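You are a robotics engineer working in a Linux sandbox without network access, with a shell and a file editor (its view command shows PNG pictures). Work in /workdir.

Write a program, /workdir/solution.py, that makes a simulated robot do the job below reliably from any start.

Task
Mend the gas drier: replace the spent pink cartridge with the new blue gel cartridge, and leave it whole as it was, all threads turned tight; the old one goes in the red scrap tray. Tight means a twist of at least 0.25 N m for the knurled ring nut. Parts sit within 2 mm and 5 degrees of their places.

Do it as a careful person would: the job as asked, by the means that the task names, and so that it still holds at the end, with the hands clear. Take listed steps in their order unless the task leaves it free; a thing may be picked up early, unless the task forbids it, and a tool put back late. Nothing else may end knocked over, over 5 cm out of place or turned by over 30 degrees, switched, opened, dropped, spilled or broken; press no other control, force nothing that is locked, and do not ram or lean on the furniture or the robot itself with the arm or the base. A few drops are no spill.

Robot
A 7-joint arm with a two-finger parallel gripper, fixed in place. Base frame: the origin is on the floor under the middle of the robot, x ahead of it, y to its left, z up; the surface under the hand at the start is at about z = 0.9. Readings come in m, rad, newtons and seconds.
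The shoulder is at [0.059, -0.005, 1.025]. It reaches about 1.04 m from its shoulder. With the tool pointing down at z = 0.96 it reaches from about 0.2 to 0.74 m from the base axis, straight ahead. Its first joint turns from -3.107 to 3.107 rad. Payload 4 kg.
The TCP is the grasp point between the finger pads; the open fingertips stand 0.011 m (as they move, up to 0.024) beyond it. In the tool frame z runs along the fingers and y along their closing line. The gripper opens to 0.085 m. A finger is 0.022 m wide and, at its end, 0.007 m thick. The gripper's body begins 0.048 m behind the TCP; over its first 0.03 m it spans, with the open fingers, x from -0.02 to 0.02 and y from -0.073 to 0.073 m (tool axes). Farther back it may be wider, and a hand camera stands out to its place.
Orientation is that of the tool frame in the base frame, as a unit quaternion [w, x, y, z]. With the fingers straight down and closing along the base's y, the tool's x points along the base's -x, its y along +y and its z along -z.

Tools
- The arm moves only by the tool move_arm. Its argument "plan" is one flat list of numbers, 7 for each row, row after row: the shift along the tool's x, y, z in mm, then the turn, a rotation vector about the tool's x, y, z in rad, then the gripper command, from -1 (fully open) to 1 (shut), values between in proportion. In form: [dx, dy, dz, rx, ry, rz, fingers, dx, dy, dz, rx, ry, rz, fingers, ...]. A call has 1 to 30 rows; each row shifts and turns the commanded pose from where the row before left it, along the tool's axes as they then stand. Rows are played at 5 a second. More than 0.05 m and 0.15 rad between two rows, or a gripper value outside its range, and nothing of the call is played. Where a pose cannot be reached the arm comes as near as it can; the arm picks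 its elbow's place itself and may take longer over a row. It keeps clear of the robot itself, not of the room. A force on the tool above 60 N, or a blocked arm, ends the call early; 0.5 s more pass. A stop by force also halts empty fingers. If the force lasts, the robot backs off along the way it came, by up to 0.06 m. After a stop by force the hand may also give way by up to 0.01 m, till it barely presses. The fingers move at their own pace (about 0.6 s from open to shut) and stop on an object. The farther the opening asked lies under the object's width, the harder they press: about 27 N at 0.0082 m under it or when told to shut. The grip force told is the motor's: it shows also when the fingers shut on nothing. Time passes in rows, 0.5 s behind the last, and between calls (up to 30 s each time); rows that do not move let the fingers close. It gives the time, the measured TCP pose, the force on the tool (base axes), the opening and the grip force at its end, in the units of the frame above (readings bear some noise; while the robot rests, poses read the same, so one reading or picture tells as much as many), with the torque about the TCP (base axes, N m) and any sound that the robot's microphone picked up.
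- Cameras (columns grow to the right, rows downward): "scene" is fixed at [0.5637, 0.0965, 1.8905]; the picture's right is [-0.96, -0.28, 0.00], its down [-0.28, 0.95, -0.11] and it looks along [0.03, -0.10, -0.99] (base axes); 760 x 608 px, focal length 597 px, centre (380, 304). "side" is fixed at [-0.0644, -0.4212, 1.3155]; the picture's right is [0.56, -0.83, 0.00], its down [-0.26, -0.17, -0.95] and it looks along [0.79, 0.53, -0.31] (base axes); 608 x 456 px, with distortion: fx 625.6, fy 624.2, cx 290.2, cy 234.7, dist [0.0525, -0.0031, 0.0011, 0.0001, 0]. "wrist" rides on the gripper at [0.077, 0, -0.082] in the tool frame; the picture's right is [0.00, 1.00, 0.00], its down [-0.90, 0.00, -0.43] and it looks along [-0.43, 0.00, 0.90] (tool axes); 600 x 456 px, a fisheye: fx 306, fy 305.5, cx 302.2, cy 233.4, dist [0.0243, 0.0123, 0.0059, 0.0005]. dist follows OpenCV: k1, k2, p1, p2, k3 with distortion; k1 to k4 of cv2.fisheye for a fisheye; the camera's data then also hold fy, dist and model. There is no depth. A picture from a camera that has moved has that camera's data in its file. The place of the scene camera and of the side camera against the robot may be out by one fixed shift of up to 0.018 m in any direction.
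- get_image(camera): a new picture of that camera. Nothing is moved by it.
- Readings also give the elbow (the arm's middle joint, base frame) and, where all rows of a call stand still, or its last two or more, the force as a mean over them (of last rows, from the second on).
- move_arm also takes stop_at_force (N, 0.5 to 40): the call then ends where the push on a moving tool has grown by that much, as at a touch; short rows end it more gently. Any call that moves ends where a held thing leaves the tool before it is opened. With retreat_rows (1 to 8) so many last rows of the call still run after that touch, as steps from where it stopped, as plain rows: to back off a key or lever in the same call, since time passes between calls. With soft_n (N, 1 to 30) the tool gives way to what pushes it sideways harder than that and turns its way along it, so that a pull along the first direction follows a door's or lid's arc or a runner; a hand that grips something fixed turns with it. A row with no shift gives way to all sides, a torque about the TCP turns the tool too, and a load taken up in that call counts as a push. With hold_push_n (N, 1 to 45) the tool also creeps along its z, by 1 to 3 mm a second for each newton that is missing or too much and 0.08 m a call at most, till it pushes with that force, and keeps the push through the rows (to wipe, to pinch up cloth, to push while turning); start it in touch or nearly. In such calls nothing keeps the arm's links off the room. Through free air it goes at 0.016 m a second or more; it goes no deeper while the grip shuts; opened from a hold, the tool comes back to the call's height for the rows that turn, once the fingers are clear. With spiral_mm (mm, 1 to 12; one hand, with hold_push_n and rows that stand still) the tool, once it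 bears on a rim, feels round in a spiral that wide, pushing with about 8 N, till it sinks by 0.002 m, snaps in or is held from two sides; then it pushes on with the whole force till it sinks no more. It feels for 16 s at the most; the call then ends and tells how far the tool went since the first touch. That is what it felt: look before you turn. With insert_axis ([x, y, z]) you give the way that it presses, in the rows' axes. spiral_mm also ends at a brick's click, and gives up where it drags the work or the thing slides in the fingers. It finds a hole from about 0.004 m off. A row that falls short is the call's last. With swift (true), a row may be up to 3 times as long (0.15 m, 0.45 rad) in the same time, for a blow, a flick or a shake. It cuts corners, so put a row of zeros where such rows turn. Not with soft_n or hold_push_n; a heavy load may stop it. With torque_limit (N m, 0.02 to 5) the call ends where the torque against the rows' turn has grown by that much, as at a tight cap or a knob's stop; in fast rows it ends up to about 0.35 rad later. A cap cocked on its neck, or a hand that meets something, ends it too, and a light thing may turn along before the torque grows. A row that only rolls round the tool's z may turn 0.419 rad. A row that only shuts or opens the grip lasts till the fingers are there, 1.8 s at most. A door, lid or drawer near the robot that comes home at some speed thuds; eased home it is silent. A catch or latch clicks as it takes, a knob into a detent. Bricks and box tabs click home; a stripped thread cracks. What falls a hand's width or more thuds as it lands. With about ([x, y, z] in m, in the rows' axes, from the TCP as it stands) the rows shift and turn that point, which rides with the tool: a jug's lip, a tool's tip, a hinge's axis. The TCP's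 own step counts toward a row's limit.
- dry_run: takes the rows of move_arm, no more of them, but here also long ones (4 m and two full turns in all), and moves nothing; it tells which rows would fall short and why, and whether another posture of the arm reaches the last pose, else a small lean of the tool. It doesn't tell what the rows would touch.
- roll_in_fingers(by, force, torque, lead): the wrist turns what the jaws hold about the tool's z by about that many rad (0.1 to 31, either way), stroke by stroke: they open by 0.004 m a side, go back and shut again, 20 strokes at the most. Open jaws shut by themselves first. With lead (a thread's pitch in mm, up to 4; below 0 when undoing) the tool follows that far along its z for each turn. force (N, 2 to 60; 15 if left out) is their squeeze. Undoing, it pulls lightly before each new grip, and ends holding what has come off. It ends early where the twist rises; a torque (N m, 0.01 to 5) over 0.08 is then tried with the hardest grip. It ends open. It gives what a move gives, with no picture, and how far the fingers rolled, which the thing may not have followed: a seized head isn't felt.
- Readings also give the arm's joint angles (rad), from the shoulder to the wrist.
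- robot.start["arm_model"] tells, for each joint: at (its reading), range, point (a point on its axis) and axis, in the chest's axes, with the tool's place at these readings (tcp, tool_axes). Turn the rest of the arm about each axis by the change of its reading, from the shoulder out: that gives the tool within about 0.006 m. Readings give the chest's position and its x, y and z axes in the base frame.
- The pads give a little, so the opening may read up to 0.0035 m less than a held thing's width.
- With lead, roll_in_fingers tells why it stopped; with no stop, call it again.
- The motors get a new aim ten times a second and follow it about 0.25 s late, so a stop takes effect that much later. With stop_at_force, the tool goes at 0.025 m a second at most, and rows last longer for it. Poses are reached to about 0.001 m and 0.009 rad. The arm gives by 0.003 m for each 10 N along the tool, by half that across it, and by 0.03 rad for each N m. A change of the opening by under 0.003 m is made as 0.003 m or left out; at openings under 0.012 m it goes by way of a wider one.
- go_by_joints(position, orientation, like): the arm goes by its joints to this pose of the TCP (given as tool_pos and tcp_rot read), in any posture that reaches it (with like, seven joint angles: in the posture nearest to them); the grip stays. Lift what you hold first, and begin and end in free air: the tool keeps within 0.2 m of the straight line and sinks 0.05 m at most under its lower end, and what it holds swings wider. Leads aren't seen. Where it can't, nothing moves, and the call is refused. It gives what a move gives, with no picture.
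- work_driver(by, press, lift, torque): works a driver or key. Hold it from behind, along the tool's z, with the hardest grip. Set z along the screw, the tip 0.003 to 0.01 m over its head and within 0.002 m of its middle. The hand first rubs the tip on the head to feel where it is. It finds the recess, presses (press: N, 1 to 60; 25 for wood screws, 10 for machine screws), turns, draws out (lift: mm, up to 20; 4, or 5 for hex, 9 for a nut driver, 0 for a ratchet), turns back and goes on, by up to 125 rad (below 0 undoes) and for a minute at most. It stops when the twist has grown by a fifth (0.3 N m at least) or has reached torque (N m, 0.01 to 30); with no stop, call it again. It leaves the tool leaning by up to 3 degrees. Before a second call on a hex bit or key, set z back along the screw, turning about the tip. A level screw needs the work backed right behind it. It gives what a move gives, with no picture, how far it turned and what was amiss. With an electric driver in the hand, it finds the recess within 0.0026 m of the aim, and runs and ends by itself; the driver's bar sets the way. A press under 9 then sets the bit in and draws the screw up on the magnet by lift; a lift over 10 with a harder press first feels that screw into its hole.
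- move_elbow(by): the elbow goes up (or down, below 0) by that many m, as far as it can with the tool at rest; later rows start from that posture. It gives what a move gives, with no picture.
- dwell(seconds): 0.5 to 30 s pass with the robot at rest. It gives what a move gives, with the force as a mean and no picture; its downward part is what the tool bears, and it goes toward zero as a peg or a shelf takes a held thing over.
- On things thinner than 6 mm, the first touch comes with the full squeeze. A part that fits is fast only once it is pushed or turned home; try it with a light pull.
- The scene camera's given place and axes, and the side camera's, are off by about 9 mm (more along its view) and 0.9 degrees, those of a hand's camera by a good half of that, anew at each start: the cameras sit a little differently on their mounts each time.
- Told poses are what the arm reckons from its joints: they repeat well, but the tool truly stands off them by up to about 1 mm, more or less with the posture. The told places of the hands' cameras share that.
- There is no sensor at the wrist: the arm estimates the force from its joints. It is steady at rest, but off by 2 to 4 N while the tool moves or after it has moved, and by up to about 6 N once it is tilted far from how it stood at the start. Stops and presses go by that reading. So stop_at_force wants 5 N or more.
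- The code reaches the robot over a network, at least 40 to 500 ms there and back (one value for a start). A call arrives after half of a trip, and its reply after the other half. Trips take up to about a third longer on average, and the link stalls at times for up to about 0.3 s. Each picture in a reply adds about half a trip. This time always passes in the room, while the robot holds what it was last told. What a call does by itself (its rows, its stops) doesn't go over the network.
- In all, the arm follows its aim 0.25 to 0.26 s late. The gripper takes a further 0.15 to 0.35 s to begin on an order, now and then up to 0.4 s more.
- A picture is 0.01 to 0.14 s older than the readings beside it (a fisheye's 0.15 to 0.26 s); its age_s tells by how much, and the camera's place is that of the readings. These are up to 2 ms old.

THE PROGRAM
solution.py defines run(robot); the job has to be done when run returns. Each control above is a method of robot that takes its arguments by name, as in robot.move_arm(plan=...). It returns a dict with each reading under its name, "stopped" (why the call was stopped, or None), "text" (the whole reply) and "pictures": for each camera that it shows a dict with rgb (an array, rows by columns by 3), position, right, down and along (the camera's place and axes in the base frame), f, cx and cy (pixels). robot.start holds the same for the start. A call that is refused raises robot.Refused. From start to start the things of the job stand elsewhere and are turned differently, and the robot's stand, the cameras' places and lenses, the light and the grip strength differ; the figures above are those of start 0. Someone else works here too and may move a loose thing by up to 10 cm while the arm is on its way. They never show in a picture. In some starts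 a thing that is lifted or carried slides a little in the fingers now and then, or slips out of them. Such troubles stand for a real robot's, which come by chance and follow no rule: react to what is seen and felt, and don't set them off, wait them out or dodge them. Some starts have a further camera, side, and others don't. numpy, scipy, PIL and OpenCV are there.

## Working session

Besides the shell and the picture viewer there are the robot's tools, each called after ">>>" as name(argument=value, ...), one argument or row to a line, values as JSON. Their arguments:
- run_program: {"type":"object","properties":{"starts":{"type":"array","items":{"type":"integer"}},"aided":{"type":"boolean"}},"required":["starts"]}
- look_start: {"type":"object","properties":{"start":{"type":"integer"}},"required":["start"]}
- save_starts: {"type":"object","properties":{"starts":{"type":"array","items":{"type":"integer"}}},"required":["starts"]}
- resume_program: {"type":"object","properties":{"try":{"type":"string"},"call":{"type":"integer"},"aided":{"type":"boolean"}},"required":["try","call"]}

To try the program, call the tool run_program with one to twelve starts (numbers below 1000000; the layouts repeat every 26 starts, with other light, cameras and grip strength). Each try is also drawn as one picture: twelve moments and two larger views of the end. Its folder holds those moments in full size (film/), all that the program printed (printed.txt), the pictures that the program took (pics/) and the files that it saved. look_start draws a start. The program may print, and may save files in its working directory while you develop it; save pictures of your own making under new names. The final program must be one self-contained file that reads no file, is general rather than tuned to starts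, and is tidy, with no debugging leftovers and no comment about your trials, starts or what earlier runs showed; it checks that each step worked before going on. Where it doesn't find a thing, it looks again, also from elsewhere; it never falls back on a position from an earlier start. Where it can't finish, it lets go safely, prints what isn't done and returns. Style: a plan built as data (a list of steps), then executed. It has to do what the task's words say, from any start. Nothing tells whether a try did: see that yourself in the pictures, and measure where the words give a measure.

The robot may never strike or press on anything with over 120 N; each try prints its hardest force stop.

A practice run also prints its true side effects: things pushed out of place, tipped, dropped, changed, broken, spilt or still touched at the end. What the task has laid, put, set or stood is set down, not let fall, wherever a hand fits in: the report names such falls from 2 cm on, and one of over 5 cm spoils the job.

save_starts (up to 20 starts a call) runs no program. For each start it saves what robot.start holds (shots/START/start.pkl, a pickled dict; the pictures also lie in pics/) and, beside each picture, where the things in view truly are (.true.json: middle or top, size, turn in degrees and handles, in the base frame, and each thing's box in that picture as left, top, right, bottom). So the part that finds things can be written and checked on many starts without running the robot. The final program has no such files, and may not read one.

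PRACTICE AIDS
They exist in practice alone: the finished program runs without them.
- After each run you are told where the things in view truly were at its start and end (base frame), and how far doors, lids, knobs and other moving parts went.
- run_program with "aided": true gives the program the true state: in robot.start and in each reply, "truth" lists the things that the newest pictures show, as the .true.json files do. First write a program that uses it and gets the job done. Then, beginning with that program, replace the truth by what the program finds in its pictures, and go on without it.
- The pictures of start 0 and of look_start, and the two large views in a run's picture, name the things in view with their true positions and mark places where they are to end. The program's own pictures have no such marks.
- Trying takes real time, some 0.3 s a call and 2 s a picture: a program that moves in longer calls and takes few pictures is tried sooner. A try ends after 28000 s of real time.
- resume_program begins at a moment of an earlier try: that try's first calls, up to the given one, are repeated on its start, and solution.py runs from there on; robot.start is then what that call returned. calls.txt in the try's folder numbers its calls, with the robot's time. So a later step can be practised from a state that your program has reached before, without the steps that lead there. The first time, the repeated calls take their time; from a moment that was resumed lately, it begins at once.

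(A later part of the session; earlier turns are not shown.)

```bash
cd /workdir && sed -n 800,1200p job.py
```

```text
        """Lift the held part, at first gently and without forcing it."""
        arm, part = self.arm, self.held
        if arm.feel(arm.pos + 0.016 * UP, 0.002, force=9):
            raise Stuck("it did not come away")
        self.forget(part)
        arm.rise(self.carry_height(part))

    def held_foot(self):
        pos, axes = self.arm.measured()
        return pos + axes @ self.hold

    def height_for(self, foot_z):
        """Height of the pads that puts the held part's foot at foot_z."""
        return foot_z - (self.arm.axes @ self.hold)[2]

    def check_hold(self, view):
        """Measure how the part sits in the fingers now, and tell whether that is still well."""
        part = self.held
        if not self.arm.holds(part.width):
            raise Setback("it slipped out of the fingers")
        pos, axes = self.arm.measured()
        foot, lift = self.held_foot(), (part.mark_height - part.sag) * UP
        if seen := view.circle(part.mark, foot + lift, 0.015, (0.62 if part.mark is DOT else 0.8, 1.08)):
            now = view.eye + (seen.centre - view.eye) * self.held_radius / seen.radius - lift
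            self.hold = (now - pos) @ axes
            return apart(now, foot) < 0.004 and pos[2] - now[2] < part.grip + part.slide
        return True

    def approach(self, foot, short):
        """Carry the part to just short of where it is to stand, so that the camera sees both."""
        arm, z = self.arm, self.carry_height(self.held)
        arm.rise(z)
        heading = self.stance(self.held, foot, arm.lean, short)[0]
        arm.travel(at(foot, z) - short * way(heading), heading, arm.lean, within=0.03)
        return self.look()

    def set_down(self, foot, hover):
        """Centre the held part over a place from a height of hover on, and lower it until it bears."""
        arm, part = self.arm, self.held
        arm.go(at(foot - arm.axes @ self.hold, arm.pos[2]), step=0.02)
        touched = arm.lower(self.height_for(foot[2] + hover))
        for _ in range(2):
            error = at(foot - self.held_foot(), 0)
            if not touched and np.linalg.norm(error) > 0.0003:
                touched = arm.play(arm.pos + error, arm.heading, arm.lean, 0.002)
        touched = touched or arm.lower(self.height_for(foot[2] - part.leeway - 0.003), step=0.002)
        if not arm.holds(part.width):
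            raise Setback("it slipped out of the fingers")
        return bool(touched)

    def release(self):
        arm = self.arm
        if arm.fingers > 0.9:
            arm.jaws(max(arm.reply["opening"], 0.036) + 0.016)
        self.held = None
        arm.adopt()
        arm.rise(TRAVEL)
        arm.jaws(arm.OPEN)
        arm.raise_elbow()

    def stand_at(self, foot):
        part = self.held
        if not self.set_down(foot, part.sag + 0.012):
            raise Setback("it found nothing to stand on")
        self.record(part, foot)
        self.release()

    def onto_table(self):
        for _ in range(TRIES):
            spot = self.parking_spot()
            view = self.approach(spot, 0.1)
            self.check_hold(view)
            near = apart(self.cells, spot) < 0.035
            if view.bare(self.cells)[near].mean() > 0.97:
                return self.stand_at(spot)
            self.free &= ~near
        raise Unfinished("there is no room on the table")

    def into_tray(self):
        for short in (0.1, 0.16, 0.22):
            view = self.approach(self.tray.middle, short)
            self.check_hold(view)
            if self.note_tray(view):
                return self.stand_at(self.tray.middle)
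        self.let_go()
        any(map(self.note_tray, self.scan("scrap tray", self.tray.middle)))

    def sight_drier(self):
        """Carry the part up to the drier and measure both. Tells whether the drier was seen."""
        for short in (0.07, 0.07, 0.15, 0.07):
            view = self.approach(at(self.drier, TABLE + self.held.seat), short)
            if not self.check_hold(view):
                raise Setback("it has shifted in the fingers")
            if self.see_drier(view) and short < 0.1:
                return True
            self.note_drier(view)
        return False

    def into_drier(self):
        part = self.held
        for aside in [(0, 0), (0, 0), (1, 0), (-1, 0), (0, 1), (0, -1)]:
            if not self.sight_drier():
                self.let_go()
                return self.seek_drier()
            seat = at(self.drier, TABLE + part.seat) + 0.0015 * at(aside, 0)
            hover = self.crown()[1] - part.seat + part.sag + part.leeway + 0.003
            if self.set_down(seat, hover) and abs(self.held_foot()[2] - seat[2]) < part.leeway:
                self.record(part, seat)
                return self.release()
        raise Setback("it did not go home")

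    def let_go(self):
        """Set down whatever is held, where it came from or on open table, and lift the open hand clear."""
        arm, part = self.arm, self.held
        if part and part not in [*self.stack, *self.places]:
            if arm.holds(part.width):
                spot = self.parking_spot()
                arm.rise(self.carry_height(part))
                arm.travel(at(spot, arm.pos[2]), self.stance(part, spot, arm.lean)[0], arm.lean, within=0.03)
            self.record(part, at(arm.pos, TABLE))
        if part and arm.holds(part.width):
            arm.lower(TABLE + arm.TIP, step=0.003)
        self.release()

    def transfer(self, part, site):
        """Take a part from where it is and put it in its new place, until it is seen to stand there."""
        put, goal = {"table": (self.onto_table, self.parking_spot),
                     "tray": (self.into_tray, lambda: self.tray.middle),
                     "drier": (self.into_drier, lambda: at(self.drier, TABLE + part.seat))}[site]
        self.shunned, setback, stuck = [], None, 0
        for attempt in range(TRIES):
            try:
                if setback:
                    self.let_go()
                    self.overlook(self.arm.bearing(self.foot(part)))
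                if part is BELL and stuck == 2:
                    self.undo_nut(0.5)
                    stuck = 0
                ends = self.foot(part), goal()
                self.find(part, max(rad([25, 30, 35, 40, 15, 5]), key=lambda lean: min(
                    0.7, *(self.stance(part, foot, lean)[1] for foot in ends))))
                if self.site(part) == site and not setback:
                    return
                self.pick(part, wary=attempt == 0)
                put()
                setback = None
            except Setback as reason:
                print(f"{part.name}: {reason}")
                setback, stuck = reason, stuck + isinstance(reason, Stuck)
        raise Unfinished(f"the {part.name} could not be moved")

    # A part that has fallen

    def stand_up(self, part, guess):
        """Turn a fallen part, a quarter turn at a time, until it stands."""
        for _ in range(TRIES):
            self.record(part, at(guess, TABLE))
            views = self.look_round(guess, TRAVEL)
            if (foot := fit_standing(part, views, guess)) is not None:
                return self.record(part, foot)
            if not (lie := fit_lie(part, views, guess)):
                raise Setback("it is no longer there")
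            if (abs(lie.axis[2]) if part.reversible else lie.axis[2]) > np.cos(rad(14)):
                return self.record(part, at(lie.centre, max(lie.centre[2] - part.height / 2, TABLE)))
            grip = self.best_grip(part, lie)
            guess = self.turn_over(part, grip) if grip else self.draw_clear(part, lie)
            self.overlook(self.arm.bearing(guess))
        raise Unfinished(f"the {part.name} could not be stood up")

    def best_grip(self, part, lie):
        """Of the grips that the hand has room for, the one that can leave the part nearest to upright."""
        arm, posts, rated = self.arm, self.posts(part), []
        bearing = arm.bearing(lie.centre)

        def above_centre(tilt, lean):
            """How far the pads have to be over its centre, for the fingertips and the palm to be clear."""
            low = (part.width * abs(np.sin(tilt)) + part.height * abs(np.cos(tilt))) / 2
            tip = arm.TIP * np.cos(lean) + arm.HALF_FINGER * abs(np.sin(lean))
            return max(tip + 0.003 - low, low - 0.035, 0)

        for axis in [lie.axis, -lie.axis] if part.reversible else [lie.axis]:
            tilt = np.arccos(axis[2])
            square = QUARTER * round(tilt / QUARTER)
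            tilt = square if abs(tilt - square) < rad(14) else tilt
            headings = np.arange(24) * rad(15) if tilt == np.pi else [direction(axis)]
            shifts = [0, 0.015, 0.028, -0.015] if part.reversible else [0]
            for heading, shift, final_tilt, final_lean in product(headings, shifts, np.arange(3) * QUARTER,
                                                                  rad([60, 45, 25, 0])):
                turn, heading = tilt - final_tilt, bearing + wrap(heading - bearing)
                lean = final_lean - turn
                if rad(-35) < lean < rad(61):
                    first, last = above_centre(tilt, lean), above_centre(final_tilt, final_lean)
                    pos = (lie.centre + shift * axis + first * UP
                           + max(last - first * np.cos(turn), 0) * (np.cos(turn) * UP + np.sin(turn) * way(heading)))
                    merit = self.merit(part, pos, heading, lean, posts, part.width + 0.014)
                    if merit > 0.1:
                        rated.append((merit - final_tilt, Grip(pos, heading, lean, final_lean, final_tilt)))
        return max(rated, key=lambda item: item[0])[1] if rated else None

    def turn_over(self, part, grip):
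        """Take a fallen part and set it on open table as the grip allows. Returns that place."""
        arm = self.arm
        arm.travel(at(grip.pos, TRAVEL), grip.heading, grip.lean)
        arm.jaws(part.width + 0.014)
        self.descend(grip.pos[2])
        arm.jaws(0)
        if not arm.holds(part.width):
            raise Setback("the fingers missed it")
        self.held = part
        self.lift()
        spot, posts = self.parking_spot(), self.posts(part)
        leans = [grip.final_lean, rad(-30)] if grip.final_tilt else [grip.final_lean]
        heading = max(arm.bearing(spot) + rad([*range(0, -130, -10), *range(10, 130, 10)]), key=lambda heading: min(
            self.merit(part, spot + 0.025 * UP, heading, lean, posts, part.width + 0.02) for lean in leans))
        arm.travel(at(spot, arm.pos[2]), heading, grip.final_lean, within=0.03)
        self.record(part, spot)
        if not arm.lower(TABLE + 0.075):
            arm.lower(TABLE + 0.015, step=0.002)
        self.release()
        return spot

    def draw_clear(self, part, lie):
        """Draw a lying part towards open room, with the shut fingertips on its back. Returns where to."""
        arm, posts = self.arm, self.posts(part)
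        along, bearing = direction(lie.axis), arm.bearing(lie.centre)

        def prospect(side):
            """The most room for the hand at any place that the part can get to on that side."""
            rooms = [-1]
            for centre in lie.centre + np.outer([0.02, 0.04, 0.06], side):
                body = centre + np.outer([-0.35, 0, 0.35], part.height * lie.axis)
                if (apart(body[:, None], posts) - posts[:, 2]).min() < part.width / 2 - 0.004:
                    break
                rooms.append(arm.room(centre + 0.007 * UP, along, 0.0, part.width + 0.014, posts))
            return max(rooms)

        side = max((way(along + k * QUARTER) for k in (1, -1, 0, 2)), key=prospect)
        poses = product(bearing + rad(np.arange(-90, 91, 30)), rad([0, 15, 30]))
        heading, lean = max(poses, key=lambda pose: min(0.7, self.merit(part, lie.centre + 0.035 * UP, *pose, posts, 0)))
        arm.travel(at(lie.centre - 0.002 * side - 0.015 * np.sin(lean) * way(heading), TRAVEL), heading, lean)
        arm.jaws(0)
        if arm.lower(lie.centre[2] + arm.TIP):
            arm.feel(arm.pos + 0.035 * side - 0.001 * UP, 0.004, force=15)
        arm.rise(TRAVEL)
        self.release()
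        return lie.centre + 0.02 * side

    # The ring nut

    def reach_nut(self):
        """Bring the open fingers down round the nut. Returns the headings that a stroke runs between.

        They lie as far to the side as the arm reaches, so that the wrist stays well bent.
        """
        arm = self.arm
        for attempt in range(TRIES):
            def ease(heading):
                return min(0.15, *(arm.ease(at(self.drier, z), heading - turn, NUT_LEAN)
                                   for z in (TABLE + NUT_GRIP, TRAVEL) for turn in (0, STROKE)))
            high = max(arm.bearing(self.drier) - rad(np.arange(45, 10, -5)), key=ease)
            arm.travel(at(self.drier, TRAVEL + 0.005 * attempt), high - STROKE / 2, NUT_LEAN)
            if self.see_drier(self.look()):
                break
            self.seek_drier()
        else:
            raise Unfinished("the drier was not seen from close by")
        arm.go(at(self.drier, TRAVEL), step=0.01)
        if arm.lower(self.nut_point()[2]):
            raise Setback("the hand met something on the way to the nut")
        return high - STROKE, high

    def nut_point(self):
        return at(self.drier, TABLE + NUT_GRIP + PITCH * np.clip(self.undone / (2 * np.pi), 0, THREAD_TURNS))

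    def grip_nut(self, heading):
        self.arm.go(self.nut_point(), heading, NUT_LEAN)
        self.arm.raise_elbow()
        self.arm.jaws(0)
        if not self.arm.holds(NUT_WIDTH):
            raise Setback("the fingers missed the nut")

    def turn_hand(self, by):
        """Turn the hand about the nut, following its thread. Returns the twist read."""
        arm = self.arm
        self.undone += by * arm.holds(NUT_WIDTH)
        if arm.play(self.nut_point(), arm.heading + by, NUT_LEAN, 0.01) or arm.miss() > 0.005:
            raise Setback("the hand could not follow the nut")
        return arm.reply["wrist_torque"][2]

    def ungrip_nut(self):
        self.arm.jaws(NUT_WIDTH + 0.016)
        self.arm.adopt()

    def work_nut(self, strokes):
        """Reach for the nut and make the strokes, starting afresh after a setback."""
        for _ in range(TRIES):
            try:
                strokes(*self.reach_nut())
                return self.release()
            except Setback as reason:
                print(f"ring nut: {reason}")
                self.release()
                self.overlook(self.arm.bearing(self.drier))
        raise Unfinished("the ring nut could not be turned")

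    def undo_nut(self, turns=THREAD_TURNS + 0.3):
        goal = self.undone + 2 * np.pi * turns

        def strokes(low, _):
            while self.undone < goal:
                self.grip_nut(low)
                self.turn_hand(STROKE)
                self.ungrip_nut()

        self.work_nut(strokes)

    def tighten_nut(self):
        """Turn the nut on in steps until it is tight in two strokes running.

        The twist is counted from what was read at the same place in the last few free strokes, the first
        of them made with open fingers. Where it grows, the steps become small.
        """
        self.undone = 2 * np.pi * THREAD_TURNS
        coarse, fine, longest = STROKE / 4, STROKE / 16, rad(20)

        def strokes(_, high):
            self.arm.go(self.nut_point(), high, NUT_LEAN)
            free = [[(coarse * (k + 1), self.turn_hand(-coarse)) for k in range(4)]]
            twist, tight = 0.0, 0
            while tight < 2:
                if self.undone < -3 * np.pi:
                    raise Unfinished("the ring nut does not get tight")
                self.grip_nut(high)
                step, turned, strained, readings = fine if twist > TIGHT / 2 else coarse, 0.0, 0.0, []
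                while turned < STROKE - fine / 2 and strained < longest:
                    turned += step
                    readings.append((turned, self.turn_hand(-step)))
                    twist = readings[-1][1] - np.median([np.interp(turned, *np.transpose(r)) for r in free[-3:]])
                    strained = longest if twist > TIGHT else strained + step if twist > TIGHT / 2 else 0.0
                    step = fine if strained else step
                self.ungrip_nut()
                if strained < longest:
                    free.append(readings)
                    tight = 0
                else:
                    tight = tight + 1 if turned < STROKE / 2 else 1
            print(f"ring nut: {np.degrees(2 * np.pi * THREAD_TURNS - self.undone):.0f} degrees on, twist {twist:.2f} N m")

        self.work_nut(strokes)
        if self.undone > 2.5 * np.pi:
            raise Unfinished("the ring nut binds before it is home")

    def withdraw(self):
        """See that the cap is in its place under the bell, and take the hand away."""
        if not self.see_drier(self.look()):
            self.seek_drier()
        self.arm.rise(TABLE + 0.25)


PLAN = [
    ("look over the table", Job.survey),
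    ("undo the ring nut", Job.undo_nut),
    ("take off the bell and the nut", Job.transfer, BELL, "table"),
    ("take off the dust cap", Job.transfer, CAP, "table"),
    ("put the spent cartridge in the scrap tray", Job.transfer, OLD, "tray"),
    ("put the new cartridge in the drier", Job.transfer, NEW, "drier"),
    ("put the dust cap back", Job.transfer, CAP, "drier"),
    ("put the bell and the nut back", Job.transfer, BELL, "drier"),
    ("turn the ring nut tight", Job.tighten_nut),
    ("take the hand away", Job.withdraw),
]


def run(robot):
    job = Job(robot)
    for number, (words, step, *arguments) in enumerate(PLAN):
        try:
            step(job, *arguments)
        except (Unfinished, Setback, robot.Refused) as reason:
            print(f"Stopped: {reason}. Not done: " + "; ".join(step[0] for step in PLAN[number:]))
            try:
                job.let_go()
            except (Unfinished, Setback, robot.Refused) as reason:
                print(f"The hand is not clear: {reason}")
            return
        print(f"Done: {words}")
```

```bash
cd /workdir && cat harness.py && cat rc.py && ls runs 2>/dev/null | tail -20; ls
```

```text
import sys; sys.path.insert(0,'/workdir')
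import numpy as np, pickle, traceback, time
import job
np.set_printoptions(precision=4,suppress=True,linewidth=200)
SHORT={'gas drier base':'base','blue gel cartridge':'blue','dust cap':'cap','guard bell':'bell','knurled ring nut':'nut','spent pink cartridge':'pink'}
class Spy:
    def __init__(s,robot,hook=None):
        s.r=robot; s.start=robot.start; s.Refused=robot.Refused; s.f=open('log.txt','w'); s.n=0; s.T={}; s.hook=hook; s.pics=[]; s.job=None; s.steps=0
        s.truth(robot.start)
    def log(s,*a): print(*a,file=s.f,flush=True)
    def truth(s,r):
        out=[]
        for t in r.get('truth',[]) or []:
            k=SHORT.get(t['name'],t['name']); v=(tuple(t.get('centre',t.get('top'))),t.get('yaw'),t.get('tilt',0))
            if s.T.get(k)!=v: out.append(f"{k}{list(v[0])}y{v[1]}t{v[2]}"); s.T[k]=v
        return ' '.join(out)
    def who(s):
        return '>'.join([f.name for f in traceback.extract_stack() if f.filename.endswith('job.py')][1:])
    def __getattr__(s,name):
        def call(**kw):
            r=getattr(s.r,name)(**kw); s.n+=1
            if name=='get_image':
                s.log(s.n,'PIC',s.who(),s.truth(r))
            else:
                extra=[x for x in r['text'].split('\n') if 'reach' in x or 'sound' in x or 'heard' in x]
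                s.log(s.n,f"t={r['t']}",s.who(),len(kw.get('plan',[]))//7,r['tool_pos'],'F',r['wrist_force'],'Tz',r['wrist_torque'][2],'o',r['opening'],r['grip_force'],r['stopped'] or '',*extra,'J',np.round(r['joint angles'],1).tolist() if name!='move_arm' or s.n%8==0 or extra else '','|',s.truth(r))
            if s.hook: s.hook(s,name,kw,r)
            return r
        return call
def wrap(spy,cls,name,fmt):
    f=getattr(cls,name)
    def g(self,*a,**k):
        out=f(self,*a,**k); spy.log('   ',name,fmt(self,a,out)); return out
    setattr(cls,name,g)
def instrument(spy):
    names={v:k for k,v in vars(job).items() if isinstance(v,job.Mark)}
    wrap(spy,job.View,'circle',lambda s,a,o:f"{names[a[0]]} guess {a[1]} -> "+(f"{o.centre} r={o.radius*1e3:.2f}" if o else 'None'))
    for n in('find_tray','find_standing','find_drier'): wrap(spy,job.View,n,lambda s,a,o:o)
    wrap(spy,job.Job,'parking_spot',lambda s,a,o:o)
    for n in('check_hold','take','set_down'): wrap(spy,job.Job,n,lambda s,a,o:f"{o} foot {s.held_foot()} rel {(s.arm.axes@s.hold*1e3).round(1)} lean {np.degrees(s.arm.lean):.0f} rel heading {np.degrees(s.arm.heading-s.arm.bearing(s.arm.pos)):.0f}")
    wrap(spy,job.Job,'ungrip_nut',lambda s,a,o:f"undone {np.degrees(s.undone):.0f}")
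    for n in('fit_lie','fit_standing'):
        def g(part,views,guess,f=getattr(job,n),n=n):
            o=f(part,views,guess); spy.log('    examine',n,part.name,guess,'->',o); return o
        setattr(job,n,g)
    wrap(spy,job.Job,'best_grip',lambda s,a,o:o and f"{o.pos} {np.degrees(o[1:]).round()}")
    wrap(spy,job.Job,'record',lambda s,a,o:f"{a[0].name} {a[1]}")
    c=job.calibrate
    def cal(x):
        o=c(x); spy.log('    CAL',len(x),o[0].tolist(),o[1]); return o
    job.calibrate=cal
    init=job.Job.__init__
    def init2(self,robot): init(self,robot); spy.job=self
    job.Job.__init__=init2
    def pr(*a):
        spy.log('PRINT',*a); spy.steps+=a[0].startswith('Done')
        if not a[0].startswith('Done') or 'away' in a[0]: print(*a)
        j=spy.job; pickle.dump({k:v for k,v in vars(j).items() if k not in('robot','arm')},open(f'state_{spy.n}.pkl','wb')) if a[0].startswith('Done') else None
    job.print=pr
def run(robot,hook=None):
    spy=Spy(robot,hook); instrument(spy); t=time.process_time()
    job.run(spy); spy.log('END cpu',time.process_time()-t,spy.T)
def resumed(robot,run,n):
    spy=Spy(robot); instrument(spy); j=job.Job(spy)
    vars(j).update(pickle.load(open(f'/workdir/runs/{run}/state_{n}.pkl','rb')))
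    j.arm.fingers=1.0 if robot.start['grip_force']>8 else 1-2*min(robot.start['opening'],0.085)/0.085
    return spy,j
class Dropper:
    """practice only: lets each carried part go once, at a random moment of its carry"""
    def __init__(s,robot,seed,which): s.r=robot; s.start=robot.start; s.Refused=robot.Refused; s.rng=np.random.default_rng(seed+int(abs(robot.start['pictures']['scene']['position'][0])*1e5)); s.done=set(); s.left=None; s.which=which; s.spy=None
    def __getattr__(s,n): return getattr(s.r,n)
    def move_arm(s,plan,**kw):
        j=s.spy.job; rows=np.reshape(plan,(-1,7)).copy(); who=s.spy.who(); step=s.spy.steps
        if j and j.held and step in s.which and step not in s.done and 'let_go' not in who and 'turn_over' not in who and ('rise' in who or 'approach' in who or 'set_down' in who):
            if s.left is None: s.left=int(s.rng.integers(1,24))
            if s.left<len(rows):
                k=s.left; s.done.add(step); s.left=None; s.spy.log('DROP',j.held.name,who,k,'of',len(rows))
                rows=np.vstack([rows,np.tile([0,0,0,0,0,0,1.],(max(k+9-len(rows),0),1))]); rows[k:k+4,6]=1-2*(j.held.width+0.012)/0.085
                for i in range(0,len(rows),30): r=s.r.move_arm(plan=rows[i:i+30].ravel().tolist(),**kw)
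                if r['stopped']: r=dict(s.r.move_arm(plan=[0.]*6+[1.]),stopped=r['stopped'])
                return r
            s.left-=len(rows)
        return s.r.move_arm(plan=plan,**kw)
def drops(robot,seed=0,which=range(2,8),last=8):
    d=Dropper(robot,seed,which); spy=d.spy=Spy(d); instrument(spy); t=time.process_time()
    del job.PLAN[last:]
    job.run(spy); spy.log('END cpu',time.process_time()-t,spy.T)
import sys,re,glob
# rc.py run [from] [to]: recovery story
L=open(f'runs/{sys.argv[1]}/log.txt').read().split('\n'); a=int(sys.argv[2]) if len(sys.argv)>2 else 0; b=int(sys.argv[3]) if len(sys.argv)>3 else 9999; n=0; T={}; shown={}; last=None
K={'dust':'cap','spent':'pink','new':'blue','bell':'bell'}; cur=None
for l in L:
    m=re.match(r'(\d+) ',l)
    if m: n=int(m.group(1))
    for k,c,y,t in re.findall(r'(\w+)(\[[^\]]*\])y(\S+?)t(\d+)',l): T[k]=f"{c}y{y}t{t}"
    if l.startswith('DROP'): cur=K[l.split()[1]]
    if a<=n<=b and (re.match(r'DROP|PRINT|    (examine|best_grip|record|find_standing \[)',l) or 'reach' in l and 'elbow' not in l and 'nut' not in l or 'draw_clear' in l and 'feel' in l):
        l=re.sub(r'Lie\(centre=array|axis=array|transfer>|>go>play|>play|np.float64','',l); l=re.sub(r'out of reach, approached as far as the arm can','OOR',l)
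        l=re.sub(r'\d\.\d{4,}',lambda m:m.group(0)[:5],l); l=re.sub(r' F \[.*?OOR:',' OOR',l); l=re.sub(r'\s+',' ',l)
        tr=f' <{T.get(cur)}>' if cur and shown.get(cur)!=T.get(cur) else ''; shown[cur]=T.get(cur)
        print(n,re.sub(r'(?<![0-9])0\.','.',(l[:200]+tr).replace(', ',' ')))
023_start15
023_start21
024_start10
024_start11
024_start12
024_start13
024_start14
024_start9
025_start12
025_start13
025_start20
025_start22
025_start23
025_start25
026_start12
026_start13
026_start20
026_start22
026_start23
026_start9
__pycache__
data.py
fin.py
harness.py
holds.py
job.py
job_v1.py
job_v2.py
job_v3a.py
kin.py
lg.py
lib.py
m.py
motion.py
obs.pkl
pics
pv.py
rc.py
runs
rv.py
shots
solution.py
start0
t1.py
t10.py
t11.py
t12.py
t13.py
t14.py
t2.py
t3.py
t4.py
t5.py
t6.py
t7.py
t8.py
t9.py
tl.py
tw.py
v
vis.py
```

```bash
cd /workdir && python3 rc.py 026_start13 | tail -40; echo; python3 rc.py 026_start20 | tail -40
```

```text
15  find_standing [ .562 -.340 .9 ]
15 PRINT Done: look over the table
147 PRINT Done: undo the ring nut
158 PRINT bell with nut: the arm was stopped (stopped in row 4: the held thing left the tool; the commanded pose is now the measured one)
158  record bell with nut [ .581 -.165 .9 ]
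168  record bell with nut [ .580 -.165 1.029 ]
178 PRINT bell with nut: it did not come away
195 PRINT bell with nut: it did not come away
239 DROP bell with nut pick>lift>rise 3 of 9 <[.582 -.165 1.009]y-101.0t0>
242 PRINT bell with nut: it slipped out of the fingers <[.581 -.165 .993]y-100.0t0>
242  record bell with nut [ .394 -.102 .9 ]
252  record bell with nut [ .581 -.164 1.029 ]
262 PRINT bell with nut: it did not come away <[.581 -.166 .999]y-100.0t0>
279 PRINT bell with nut: it did not come away <[.582 -.166 .999]y-100.0t0>
332  record bell with nut [ .432 -.194 .9 ] <[.433 -.196 .945]y145.0t0>
336 PRINT Stopped: the bell with nut could not be moved. Not done: take off the bell and the nut; take off the dust cap; put the spent cartridge in the scrap tray; put the new cartridge in the drier; put 

493 PRINT dust cap: it slipped out of the fingers <[.423 -.047 .909]y70.0t180>
493  record dust cap [ .504 -.172 .9 ]
510  examine fit_standing dust cap [ .426 -.050 .92 ] -> None
510  examine fit_lie dust cap [ .426 -.050 .92 ] -> ([ .422 -.047 .906 ]) ([ .009 -.015  -.999]))
510  record dust cap [ .422 -.047 .9 ]
516  examine fit_standing dust cap [ .422 -.047 .906 ] -> None
516  examine fit_lie dust cap [ .422 -.047 .906 ] -> ([ .423  -.047 .909]) ([-.008 -.019 -.999]))
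516  best_grip [ .424 -.043 .925] [ 75. -30. 60. 90.]
524  record dust cap [.483 .001 .9 ] <[.49 -.014 1.07]y-164.0t89>
532  record dust cap [.483 .001 .9 ] <[.491 -.015 .918]y-160.0t90>
538  examine fit_standing dust cap [.483 .001 .9 ] -> None
538  examine fit_lie dust cap [.483 .001 .9 ] -> ([ .490 -.016 .917]) ([ .335 -.941 .037]))
538  best_grip [ .490 -.016 .922] [-70. 60. 60. 90.]
546  record dust cap [.483 .001 .9 ] <[.483 .004 1.071]y-158.0t90>
554  record dust cap [.483 .001 .9 ] <[.484 .003 .918]y-159.0t90>
560  examine fit_standing dust cap [.483 .001 .9 ] -> None
560  examine fit_lie dust cap [.483 .001 .9 ] -> ([.484  .001 .917]) ([ .349 -.936 .031]))
560  best_grip [.484 .001 .922 ] [-70. 60. 60. 90.]
568  record dust cap [.483 .001 .9 ] <[.483 .002 1.071]y-161.0t90>
576  record dust cap [.483 .001 .9 ] <[.476 -.001 .918]y-160.0t90>
582  examine fit_standing dust cap [.483 .001 .9 ] -> None
582  examine fit_lie dust cap [.483 .001 .9 ] -> ([ .476 -.002 .917]) ([ .359 -.932 .022]))
582  best_grip [ .476 -.002 .922] [-69. 60. 60. 90.]
590  record dust cap [.483 .001 .9 ] <[.483 .003 1.07]y-160.0t90>
598  record dust cap [.483 .001 .9 ] <[.483 .002 .917]y-160.0t90>
604  examine fit_standing dust cap [.483 .001 .9 ] -> None
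604  examine fit_lie dust cap [.483 .001 .9 ] -> ([.483 .001 .916]) ([ .347 -.937 .025]))
604  best_grip [.483 .001 .921] [-70. 60. 60. 90.]
612  record dust cap [.483 .001 .9 ] <[.483 .003 1.071]y-159.0t90>
619  record dust cap [.483 .001 .9 ] <[.521 -.045 .909]y-105.0t180>
625  examine fit_standing dust cap [.483 .001 .9 ] -> None
625  examine fit_lie dust cap [.483 .001 .9 ] -> ([ .520 -.047  .912]) ([ .020 .012 -.999]))
625  best_grip [ .518 -.043 .928] [120. -30. 60. 90.]
634  record dust cap [.483 .001 .9 ] <[.49 -.018 1.074]y21.0t92>
642  record dust cap [.483 .001 .9 ] <[.491 -.017 .918]y20.0t90>
648  examine fit_standing dust cap [.483 .001 .9 ] -> None
648  examine fit_lie dust cap [.483 .001 .9 ] -> ([ .491 -.018 .917]) ([ .351 -.935 .034]))
648  best_grip [ .491 -.018 .921] [-69. 60. 60. 90.]
656  record dust cap [.483 .001 .9 ] <[.483 .002 1.071]y20.0t90>
664 PRINT Stopped: the dust cap could not be stood up. Not done: put the dust cap back; put the bell and the nut back <[.467 -.004 .918]y20.0t90>
```

```bash
cd /workdir && python3 rc.py 026_start22 | tail -25; echo; python3 rc.py 026_start23 | tail -60
```

```text
529  record new cartridge [.762 .159 .9 ]
535  examine fit_standing new cartridge [.762 .159 .914 ] -> None
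535  examine fit_lie new cartridge [.762 .159 .914 ] -> ([.760 .158 .914]) ([-.242 .970 -.002]))
535  best_grip None
538 538 t=1066.2 find>seek>stand_up>draw_clear>lower>feel 30 [.751 .160 .955] F [-.7 .4 -.7] Tz -.01 o .0 24.7 stopped in row 29: the force on the tool changed by as much as was asked; the com
539 539 t=1069.2 find>seek>stand_up>draw_clear>feel 12 [.783 .168 .953] F [.9 .3 -1.4] Tz -.14 o .0 23.8 J | blue[.775 .163 .915]y-166.0t90 <[.775 .163 .915]y-166.0t90>
546  record new cartridge [.780 .163 .9 ]
552  examine fit_standing new cartridge [.780 .163 .914] -> None
552  examine fit_lie new cartridge [.780 .163 .914] -> ([.775 .162 .913]) ([-.239 .970 -.002]))
552  best_grip None
555 555 t=1100.2 find>seek>stand_up>draw_clear>lower>feel 30 [.764 .164 .954] F [.3 1.1 -1.1] Tz -.07 o .0 25.8 stopped in row 29: the force on the tool changed by as much as was asked; the comm
556 556 t=1103.2 find>seek>stand_up>draw_clear>feel 12 [.798 .172 .953] F [.3 .9 -1.9] Tz -.13 o .0 25.7 J | blue[.787 .166 .915]y14.0t90 <[.787 .166 .915]y14.0t90>
562  record new cartridge [.794 .167 .9 ]
568  examine fit_standing new cartridge [.794 .167 .913] -> None
568  examine fit_lie new cartridge [.794 .167 .913] -> ([.784  .165 .92 ]) ([-.272  .960 .057]))
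568  best_grip None
571 571 t=1133.6 find>seek>stand_up>draw_clear>lower>feel 30 [.773 .167 .953] F [.0 1.0 -.8] Tz -.15 o .0 26.0 stopped in row 29: the force on the tool changed by as much as was asked; the comm <[.788 .166 .915]y14.0t90>
572 572 t=1136.6 find>seek>stand_up>draw_clear>feel 12 [.806 .176 .952] F [-.5 -.1 -.5] Tz -.13 o .0 25.6 J | blue[.821 .173 .915]y2.0t90 <[.821 .173 .915]y2.0t90>
578  record new cartridge [.803 .171 .9 ]
584  examine fit_standing new cartridge [.803 .171 .92 ] -> None
584  examine fit_lie new cartridge [.803 .171 .92 ] -> ([.822  .172 .912]) ([-.012 .998 -.048 ]))
584  best_grip None
587 587 t=1166.4 find>seek>stand_up>draw_clear>lower>feel 30 [.809 .171 .953] F [-.3 1.0 -2.3] Tz -.24 o .0 25.8 stopped in row 29: the force on the tool changed by as much as was asked; the com <[.822 .173 .915]y2.0t90>
588 588 t=1169.3 find>seek>stand_up>draw_clear>feel 12 [.844 .171 .954] F [-1.3 1.4 2.3] Tz -.13 o .0 25.7 J | blue[.853 .175 .915]y5.0t90 <[.853 .175 .915]y5.0t90>
594 PRINT Stopped: the new cartridge could not be stood up. Not done: put the new cartridge in the drier; put the dust cap back; put the bell and the nut back

391  best_grip [ .487 -.089 .925] [ 54. -30. 60. .]
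399  record dust cap [ .468 -.112 .9 ] <[.474 -.107 1.06]y21.0t1>
407  record dust cap [ .468 -.112 .9 ] <[.475 -.106 .909]y21.0t0>
413  examine fit_standing dust cap [ .468 -.112 .9 ] -> [ .474 -.106 .904 ]
413  record dust cap [ .474 -.106 .904 ]
431  record dust cap [ .468 -.112 .9 ] <[.469 -.111 .909]y20.0t0>
437 PRINT Done: take off the dust cap
451 DROP spent cartridge into_tray>stand_at>set_down 6 of 8 <[.601 .19 1.083]y-86.0t0>
453 PRINT spent cartridge: it slipped out of the fingers <[.697 .22 .946]y-71.0t0>
453  record spent cartridge [.694 .219 .9 ]
478 PRINT spent cartridge: it found nothing to stand on <[.696 .221 .947]y-71.0t0>
480  record spent cartridge [.533 .17 .9 ] <[.535 .17 1.069]y-96.0t0>
505  record spent cartridge [.694 .219 .904 ] <[.696 .221 .947]y-72.0t0>
511 PRINT Done: put the spent cartridge in the scrap tray <[.696 .221 .946]y-72.0t0>
525 DROP new cartridge into_drier>set_down 0 of 7 <[.548 -.032 1.084]y-51.0t0>
529 PRINT new cartridge: it slipped out of the fingers <[.573 -.033 .972]y-54.0t0>
529  record new cartridge [ .62 -.037 .9 ]
549  examine fit_standing new cartridge [ .578 -.015 .92 ] -> [ .572 -.033 .93 ]
549  record new cartridge [ .572 -.033 .93 ]
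590 PRINT new cartridge: it did not go home <[.619 -.039 .994]y-60.0t2>
592  record new cartridge [.534 .170 .9 ] <[.533 .17 1.05]y-36.0t2>
619  record new cartridge [ .617 -.037 .936 ] <[.619 -.037 .979]y-35.0t0>
625 PRINT Done: put the new cartridge in the drier <[.618 -.037 .978]y-35.0t0>
636 DROP dust cap pick>lift>rise 2 of 9 <[.469 -.111 .925]y20.0t0>
639 PRINT dust cap: it slipped out of the fingers <[.473 -.094 .909]y-75.0t180>
639  record dust cap [ .548 -.032 .9 ]
655  examine fit_standing dust cap [ .475 -.091 .92 ] -> None
655  examine fit_lie dust cap [ .475 -.091 .92 ] -> ([ .473 -.093 .907]) ([ .023 .005  -.999]))
655  record dust cap [ .473 -.093 .9 ]
661  examine fit_standing dust cap [ .473 -.093 .907] -> None
661  examine fit_lie dust cap [ .473 -.093 .907] -> ([ .473 -.094 .908]) ([-.001 .013 -.999]))
661  best_grip [ .469 -.096 .924] [-150. -30. 60. 90.]
670  record dust cap [ .482 -.13 .9 ] <[.491 -.115 1.071]y153.0t90>
678  record dust cap [ .482 -.13 .9 ] <[.492 -.115 .918]y153.0t90>
684  examine fit_standing dust cap [ .482 -.13 .9 ] -> None
684  examine fit_lie dust cap [ .482 -.13 .9 ] -> ([ .492  -.114 .917]) ([.466 .883 .051]))
684  best_grip [ .498 -.103 .924] [ 62. -30. 60. .]
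692  record dust cap [ .482 -.13 .9 ] <[.489 -.124 1.062]y153.0t1>
700  record dust cap [ .482 -.13 .9 ] <[.488 -.124 .909]y153.0t0>
706  examine fit_standing dust cap [ .482 -.13 .9 ] -> [ .488 -.124 .9 ]
706  record dust cap [ .488 -.124 .9 ]
720 PRINT dust cap: it has shifted in the fingers <[.55 -.032 1.053]y165.0t1>
721  record dust cap [ .481 -.130 .9 ] <[.483 -.13 1.053]y152.0t1>
738 PRINT dust cap: the fingers missed it <[.43 -.097 .909]y145.0t0>
749  find_standing [ .429 -.096 .9 ]
755  examine fit_standing dust cap [ .429 -.096 .9 ] -> [ .429 -.096 .904 ]
755  record dust cap [ .429 -.096 .904 ]
780  record dust cap [ .618 -.037 1.011 ] <[.619 -.036 1.02]y-152.0t2>
786 PRINT Done: put the dust cap back <[.619 -.036 1.02]y-152.0t0>
797 PRINT bell with nut: the arm was stopped (stopped in row 4: the held thing left the tool; the commanded pose is now the measured one)
797  record bell with nut [.483 .029 .9 ]
813 DROP bell with nut pick>lift>rise 5 of 11 <[.483 .03 .961]y167.0t0>
816 PRINT bell with nut: it slipped out of the fingers <[.49 .03 .945]y158.0t0>
816  record bell with nut [ .57 -.087 .9 ]
832  examine fit_standing bell with nut [ .617 -.051 .92 ] -> None
838  examine fit_standing bell with nut [ .595 -.109 .92 ] -> None
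844  examine fit_standing bell with nut [.503 .006 .92 ] -> [.490 .030 .904 ]
844  record bell with nut [.490 .030 .904 ]
863  record bell with nut [ .618 -.037 .948 ] <[.619 -.037 .993]y135.0t0>
869 PRINT Done: put the bell and the nut back
```

```bash
cd /workdir && cat tl.py && python3 tl.py 026_start13 148 200 'pick|lift|let_go|release|PRINT|undo' | cut -c1-220 | head -70
```

```text
import sys,re
# compact timeline: run from to regex
L=open(f'runs/{sys.argv[1]}/log.txt').read().split('\n'); a,b=int(sys.argv[2]),int(sys.argv[3]); n=0
for l in L:
    m=re.match(r'(\d+) ',l)
    if m: n=int(m.group(1))
    if a<=n<=b and re.search(sys.argv[4],l):
        if m and 't=' in l:
            w=l.split()[2].replace('>play','').split('>'); z=re.search(r'\[\S+ \S+ (\S+)\] F (\[.*?\]) Tz (\S+) o (\S+)',l)
            print(n,'>'.join(w[-3:]),'z',z.group(1),z.group(2).replace(',',''),'Tz',z.group(3),'o',z.group(4),'STOP' if 'stopped' in l else '',re.sub(r'(?<![0-9])0\.','.',l.split('|')[-1].replace(', ',' ')))
        else: print(l[:150])
150 pick>travel>go z 1.0803 [0.9 -1.0 -0.4] Tz 0.05 o 0.0852   
151 transfer>pick>jaws z 1.0791 [0.6 -1.7 0.3] Tz 0.16 o 0.0664   
152 descend>lower>feel z 1.0772 [0.5 -1.4 1.3] Tz 0.18 o 0.0664   
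153 PIC transfer>pick>see>look 
154 transfer>pick>feel z 1.0774 [0.6 -1.6 1.4] Tz 0.18 o 0.0664   
155 descend>lower>feel z 1.0159 [1.0 -0.7 1.7] Tz 0.2 o 0.0664   
156 pick>take>jaws z 1.0161 [0.8 -0.6 1.8] Tz 0.2 o 0.042   bell[.581 -.165 .993]y-92.0t0
157 pick>lift>feel z 1.0316 [0.7 -1.7 -2.8] Tz 0.05 o 0.042   bell[.581 -.165 1.009]y-92.0t0 nut[.582 -.165 .964]y48.0t0
158 lift>rise>go z 1.1024 [1.4 -1.4 -0.2] Tz -0.02 o 0.0312 STOP  bell[.581 -.165 .993]y-101.0t0 nut[.581 -.165 .954]y39.0t0
PRINT bell with nut: the arm was stopped (stopped in row 4: the held thing left the tool; the commanded pose is now the measured one)
159 let_go>release>jaws z 1.1025 [0.9 -1.6 -0.5] Tz 0.08 o 0.0524   
160 let_go>release>jaws z 1.1025 [0.9 -1.6 -0.8] Tz 0.07 o 0.0852   
161 let_go>release>raise_elbow z 1.1025 [1.0 -1.7 -0.5] Tz 0.07 o 0.0852   
171 pick>travel>go z 1.079 [2.2 -1.4 1.1] Tz 0.08 o 0.0852   
172 transfer>pick>jaws z 1.0792 [1.9 -1.3 0.9] Tz 0.09 o 0.0664   
173 descend>lower>feel z 1.077 [2.2 -1.4 1.9] Tz 0.11 o 0.0664   
174 PIC transfer>pick>see>look 
175 transfer>pick>feel z 1.0772 [2.2 -1.4 1.8] Tz 0.13 o 0.0664   
176 descend>lower>feel z 1.0164 [1.1 -3.1 1.6] Tz 0.21 o 0.0664   
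177 pick>take>jaws z 1.0165 [1.3 -3.2 1.3] Tz 0.16 o 0.0412   
178 pick>lift>feel z 1.0225 [1.4 -2.1 0.1] Tz 0.09 o 0.0412 STOP  bell[.581 -.165 .999]y-101.0t0
PRINT bell with nut: it did not come away
179 let_go>lower>feel z 1.0164 [1.1 -1.8 2.0] Tz 0.19 o 0.0412 STOP  bell[.581 -.164 .993]y-101.0t0
180 let_go>release>jaws z 1.0164 [1.3 -2.1 1.7] Tz 0.18 o 0.0576   bell[.581 -.165 .993]y-101.0t0
181 release>rise>go z 1.0785 [0.9 -1.3 -1.0] Tz 0.06 o 0.0576   
182 let_go>release>jaws z 1.0784 [0.9 -1.3 -1.0] Tz 0.05 o 0.0852   
183 let_go>release>raise_elbow z 1.0784 [0.8 -1.2 -1.0] Tz 0.06 o 0.0852   
188 pick>travel>go z 1.0797 [1.6 -0.3 0.6] Tz -0.16 o 0.0852   
189 transfer>pick>jaws z 1.0797 [1.5 -0.4 0.5] Tz -0.16 o 0.0664   
190 descend>lower>feel z 1.0776 [2.0 -0.9 1.0] Tz -0.1 o 0.0664   
191 PIC transfer>pick>see>look 
192 transfer>pick>feel z 1.0775 [2.1 -0.1 1.0] Tz -0.13 o 0.0664   
193 descend>lower>feel z 1.0161 [0.4 -1.8 1.5] Tz 0.33 o 0.0664   
194 pick>take>jaws z 1.0164 [0.3 -1.9 4.0] Tz 0.27 o 0.0412   bell[.581 -.164 .993]y-102.0t0
195 pick>lift>feel z 1.0227 [1.2 -1.6 0.6] Tz 0.31 o 0.0412 STOP  bell[.581 -.164 .999]y-102.0t0 nut[.581 -.164 .954]y39.0t0
PRINT bell with nut: it did not come away
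196 let_go>lower>feel z 1.0164 [1.3 -1.1 2.4] Tz 0.26 o 0.0412 STOP  bell[.581 -.164 .993]y-102.0t0
197 let_go>release>jaws z 1.0164 [1.6 -1.4 2.2] Tz 0.26 o 0.0576   
198 release>rise>go z 1.0797 [1.3 -1.0 -2.4] Tz 0.18 o 0.0576   
199 let_go>release>jaws z 1.0797 [1.3 -1.1 -2.5] Tz 0.18 o 0.0852   
200 let_go>release>raise_elbow z 1.0797 [1.4 -0.9 -2.5] Tz 0.17 o 0.0852   
```

```bash
cd /workdir && python3 tl.py 026_start13 201 336 'turn_hand|lift|PRINT|take>|DROP' | cut -c1-220 | head -70; python3 tl.py 026_start23 140 300 'turn_hand|lift|PRINT|take>|DROP' | cut -c1-220 | head -70
```

```text
210 work_nut>strokes>turn_hand z 0.9637 [2.1 -2.5 2.4] Tz 0.13 o 0.0576   nut[.581 -.164 .954]y88.0t0
215 work_nut>strokes>turn_hand z 0.9632 [0.7 -1.5 0.0] Tz 0.21 o 0.058   nut[.581 -.164 .954]y135.0t0
220 work_nut>strokes>turn_hand z 0.9636 [1.8 -0.8 0.1] Tz 0.11 o 0.0584   nut[.581 -.165 .954]y-176.0t0
225 work_nut>strokes>turn_hand z 0.9637 [2.5 -2.6 2.5] Tz 0.05 o 0.058   nut[.581 -.164 .954]y-127.0t0
238 pick>take>jaws z 1.0161 [1.2 -2.0 0.9] Tz 0.32 o 0.042   
239 pick>lift>feel z 1.032 [0.6 -0.6 -1.4] Tz 0.23 o 0.042   bell[.582 -.165 1.009]y-101.0t0 nut[.582 -.165 .964]y-126.0t0
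DROP bell with nut transfer>pick>lift>rise>go>play 3 of 9
240 lift>rise>go z 1.1603 [0.1 -1.9 -1.4] Tz 0.09 o 0.0   bell[.581 -.165 .993]y-100.0t0 nut[.581 -.165 .954]y-124.0t0
PRINT bell with nut: it slipped out of the fingers
261 pick>take>jaws z 1.0164 [0.8 -2.6 2.1] Tz 0.37 o 0.042   bell[.581 -.166 .993]y-100.0t0
262 pick>lift>feel z 1.0221 [1.2 -3.2 0.8] Tz 0.21 o 0.042 STOP  bell[.581 -.166 .999]y-100.0t0 nut[.581 -.165 .954]y-123.0t0
PRINT bell with nut: it did not come away
278 pick>take>jaws z 1.0156 [1.5 -0.8 1.8] Tz 0.4 o 0.0412   
279 pick>lift>feel z 1.0219 [0.8 -1.0 -0.1] Tz 0.23 o 0.0412 STOP  bell[.582 -.166 .999]y-100.0t0 nut[.581 -.165 .954]y-122.0t0
PRINT bell with nut: it did not come away
294 work_nut>strokes>turn_hand z 0.9635 [3.0 -0.8 0.2] Tz 0.04 o 0.0572   nut[.581 -.165 .954]y-73.0t0
299 work_nut>strokes>turn_hand z 0.9625 [2.2 -1.2 -0.1] Tz 0.04 o 0.058   nut[.581 -.165 .954]y-24.0t0
304 work_nut>strokes>turn_hand z 0.964 [1.2 -1.6 -0.1] Tz 0.33 o 0.058   nut[.581 -.165 .954]y25.0t0
309 work_nut>strokes>turn_hand z 0.9629 [3.8 -0.6 -0.1] Tz -0.09 o 0.0584   nut[.581 -.165 .954]y73.0t0
322 pick>take>jaws z 1.016 [0.0 -1.2 3.3] Tz 0.21 o 0.0412   
323 pick>lift>feel z 1.0325 [1.2 -2.6 -1.9] Tz 0.08 o 0.0412   bell[.582 -.165 1.009]y-100.0t0 nut[.581 -.165 .964]y73.0t0
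324 lift>rise>go z 1.1599 [1.3 -2.8 -2.1] Tz 0.21 o 0.0412   bell[.582 -.165 1.137]y-100.0t0 nut[.582 -.165 1.092]y73.0t0
PRINT Stopped: the bell with nut could not be moved. Not done: take off the bell and the nut; take off the dust cap; put the spent cartridge in the sc
143 work_nut>strokes>turn_hand z 0.963 [3.4 -0.7 -0.9] Tz 0.19 o 0.0573   nut[.62 -.041 .954]y7.0t0
PRINT Done: undo the ring nut
156 pick>take>jaws z 1.0155 [-0.8 0.7 0.5] Tz -0.16 o 0.0415   nut[.621 -.042 .954]y8.0t0
157 pick>lift>feel z 1.032 [-0.4 -0.9 -2.5] Tz -0.14 o 0.0415   bell[.621 -.041 1.01]y-119.0t0 nut[.621 -.041 .965]y8.0t0
DROP bell with nut transfer>pick>lift>rise>go>play 5 of 9
158 lift>rise>go z 1.1595 [0.2 -0.9 -0.7] Tz -0.16 o 0.0   cap[.62 -.041 1.02]y-120.0t0 bell[.621 -.041 .993]y-119.0t0 nut[.621 -.041 .954]y14.0t0 pink[.621 -.041 .978]y-119.0t0
PRINT bell with nut: it slipped out of the fingers
191 pick>take>jaws z 1.0161 [-0.1 0.1 -0.1] Tz 0.06 o 0.042   bell[.62 -.041 .993]y-119.0t0
192 pick>lift>feel z 1.0219 [0.3 0.2 -1.7] Tz 0.14 o 0.042 STOP  bell[.62 -.041 .999]y-119.0t0 nut[.62 -.041 .954]y14.0t0
PRINT bell with nut: it did not come away
208 pick>take>jaws z 1.0161 [0.7 1.0 0.0] Tz -0.11 o 0.0415   bell[.62 -.042 .993]y-119.0t0
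209 pick>lift>feel z 1.0221 [-0.3 0.4 -1.7] Tz 0.09 o 0.0415 STOP  cap[.621 -.041 1.02]y-119.0t0 bell[.621 -.041 .999]y-119.0t0
PRINT bell with nut: it did not come away
224 work_nut>strokes>turn_hand z 0.962 [3.0 0.4 -0.3] Tz -0.61 o 0.058   base[.628 -.022 .926]y-117.0t0 cap[.619 -.04 1.02]y-117.0t0 bell[.619 -.04 .993]y-117.0t0 nut[.619 -.04 .954]y19.0t0 pink[.619 -.04 .978]y-117.0t0
229 work_nut>strokes>turn_hand z 0.9636 [3.4 -1.4 1.8] Tz -0.41 o 0.058   base[.628 -.021 .926]y-116.0t0 cap[.619 -.039 1.02]y-117.0t0 bell[.619 -.04 .993]y-116.0t0 nut[.619 -.039 .954]y19.0t0 pink[.619 -.039 .978]y-116.
234 work_nut>strokes>turn_hand z 0.9626 [2.9 1.2 0.6] Tz -0.71 o 0.058   
239 work_nut>strokes>turn_hand z 0.9635 [1.8 -1.3 2.9] Tz -0.71 o 0.058   nut[.619 -.039 .954]y20.0t0 pink[.619 -.039 .978]y-115.0t0
252 pick>take>jaws z 1.0164 [-0.2 0.3 1.3] Tz 0.22 o 0.0413   bell[.619 -.04 .993]y-115.0t0
253 pick>lift>feel z 1.0222 [-0.1 -0.2 -0.6] Tz 0.06 o 0.0413 STOP  bell[.619 -.04 .999]y-115.0t0
PRINT bell with nut: it did not come away
269 pick>take>jaws z 1.0168 [0.3 -0.4 0.1] Tz -0.12 o 0.0415   bell[.62 -.039 .993]y-115.0t0
270 pick>lift>feel z 1.0228 [-0.1 -0.1 -0.5] Tz -0.33 o 0.0415 STOP  bell[.619 -.04 .999]y-115.0t0
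PRINT bell with nut: it did not come away
285 work_nut>strokes>turn_hand z 0.962 [6.8 -1.8 -1.1] Tz -0.78 o 0.0575   base[.626 -.02 .926]y-113.0t0 cap[.618 -.038 1.02]y-114.0t0 bell[.619 -.039 .993]y-113.0t0 nut[.618 -.038 .954]y23.0t0 pink[.618 -.038 .978]y-113
291 work_nut>strokes>turn_hand z 0.9631 [6.7 -3.8 -0.2] Tz -0.76 o 0.0575   base[.626 -.019 .926]y-112.0t0 bell[.619 -.038 .993]y-112.0t0 nut[.618 -.038 .954]y24.0t0 pink[.618 -.038 .978]y-112.0t0
297 work_nut>strokes>turn_hand z 0.963 [8.8 -2.7 -0.6] Tz -0.42 o 0.0575   base[.625 -.018 .926]y-110.0t0 cap[.618 -.037 1.02]y-111.0t0 bell[.619 -.037 .993]y-110.0t0 nut[.618 -.037 .954]y26.0t0 pink[.618 -.036 .978]y-11
```

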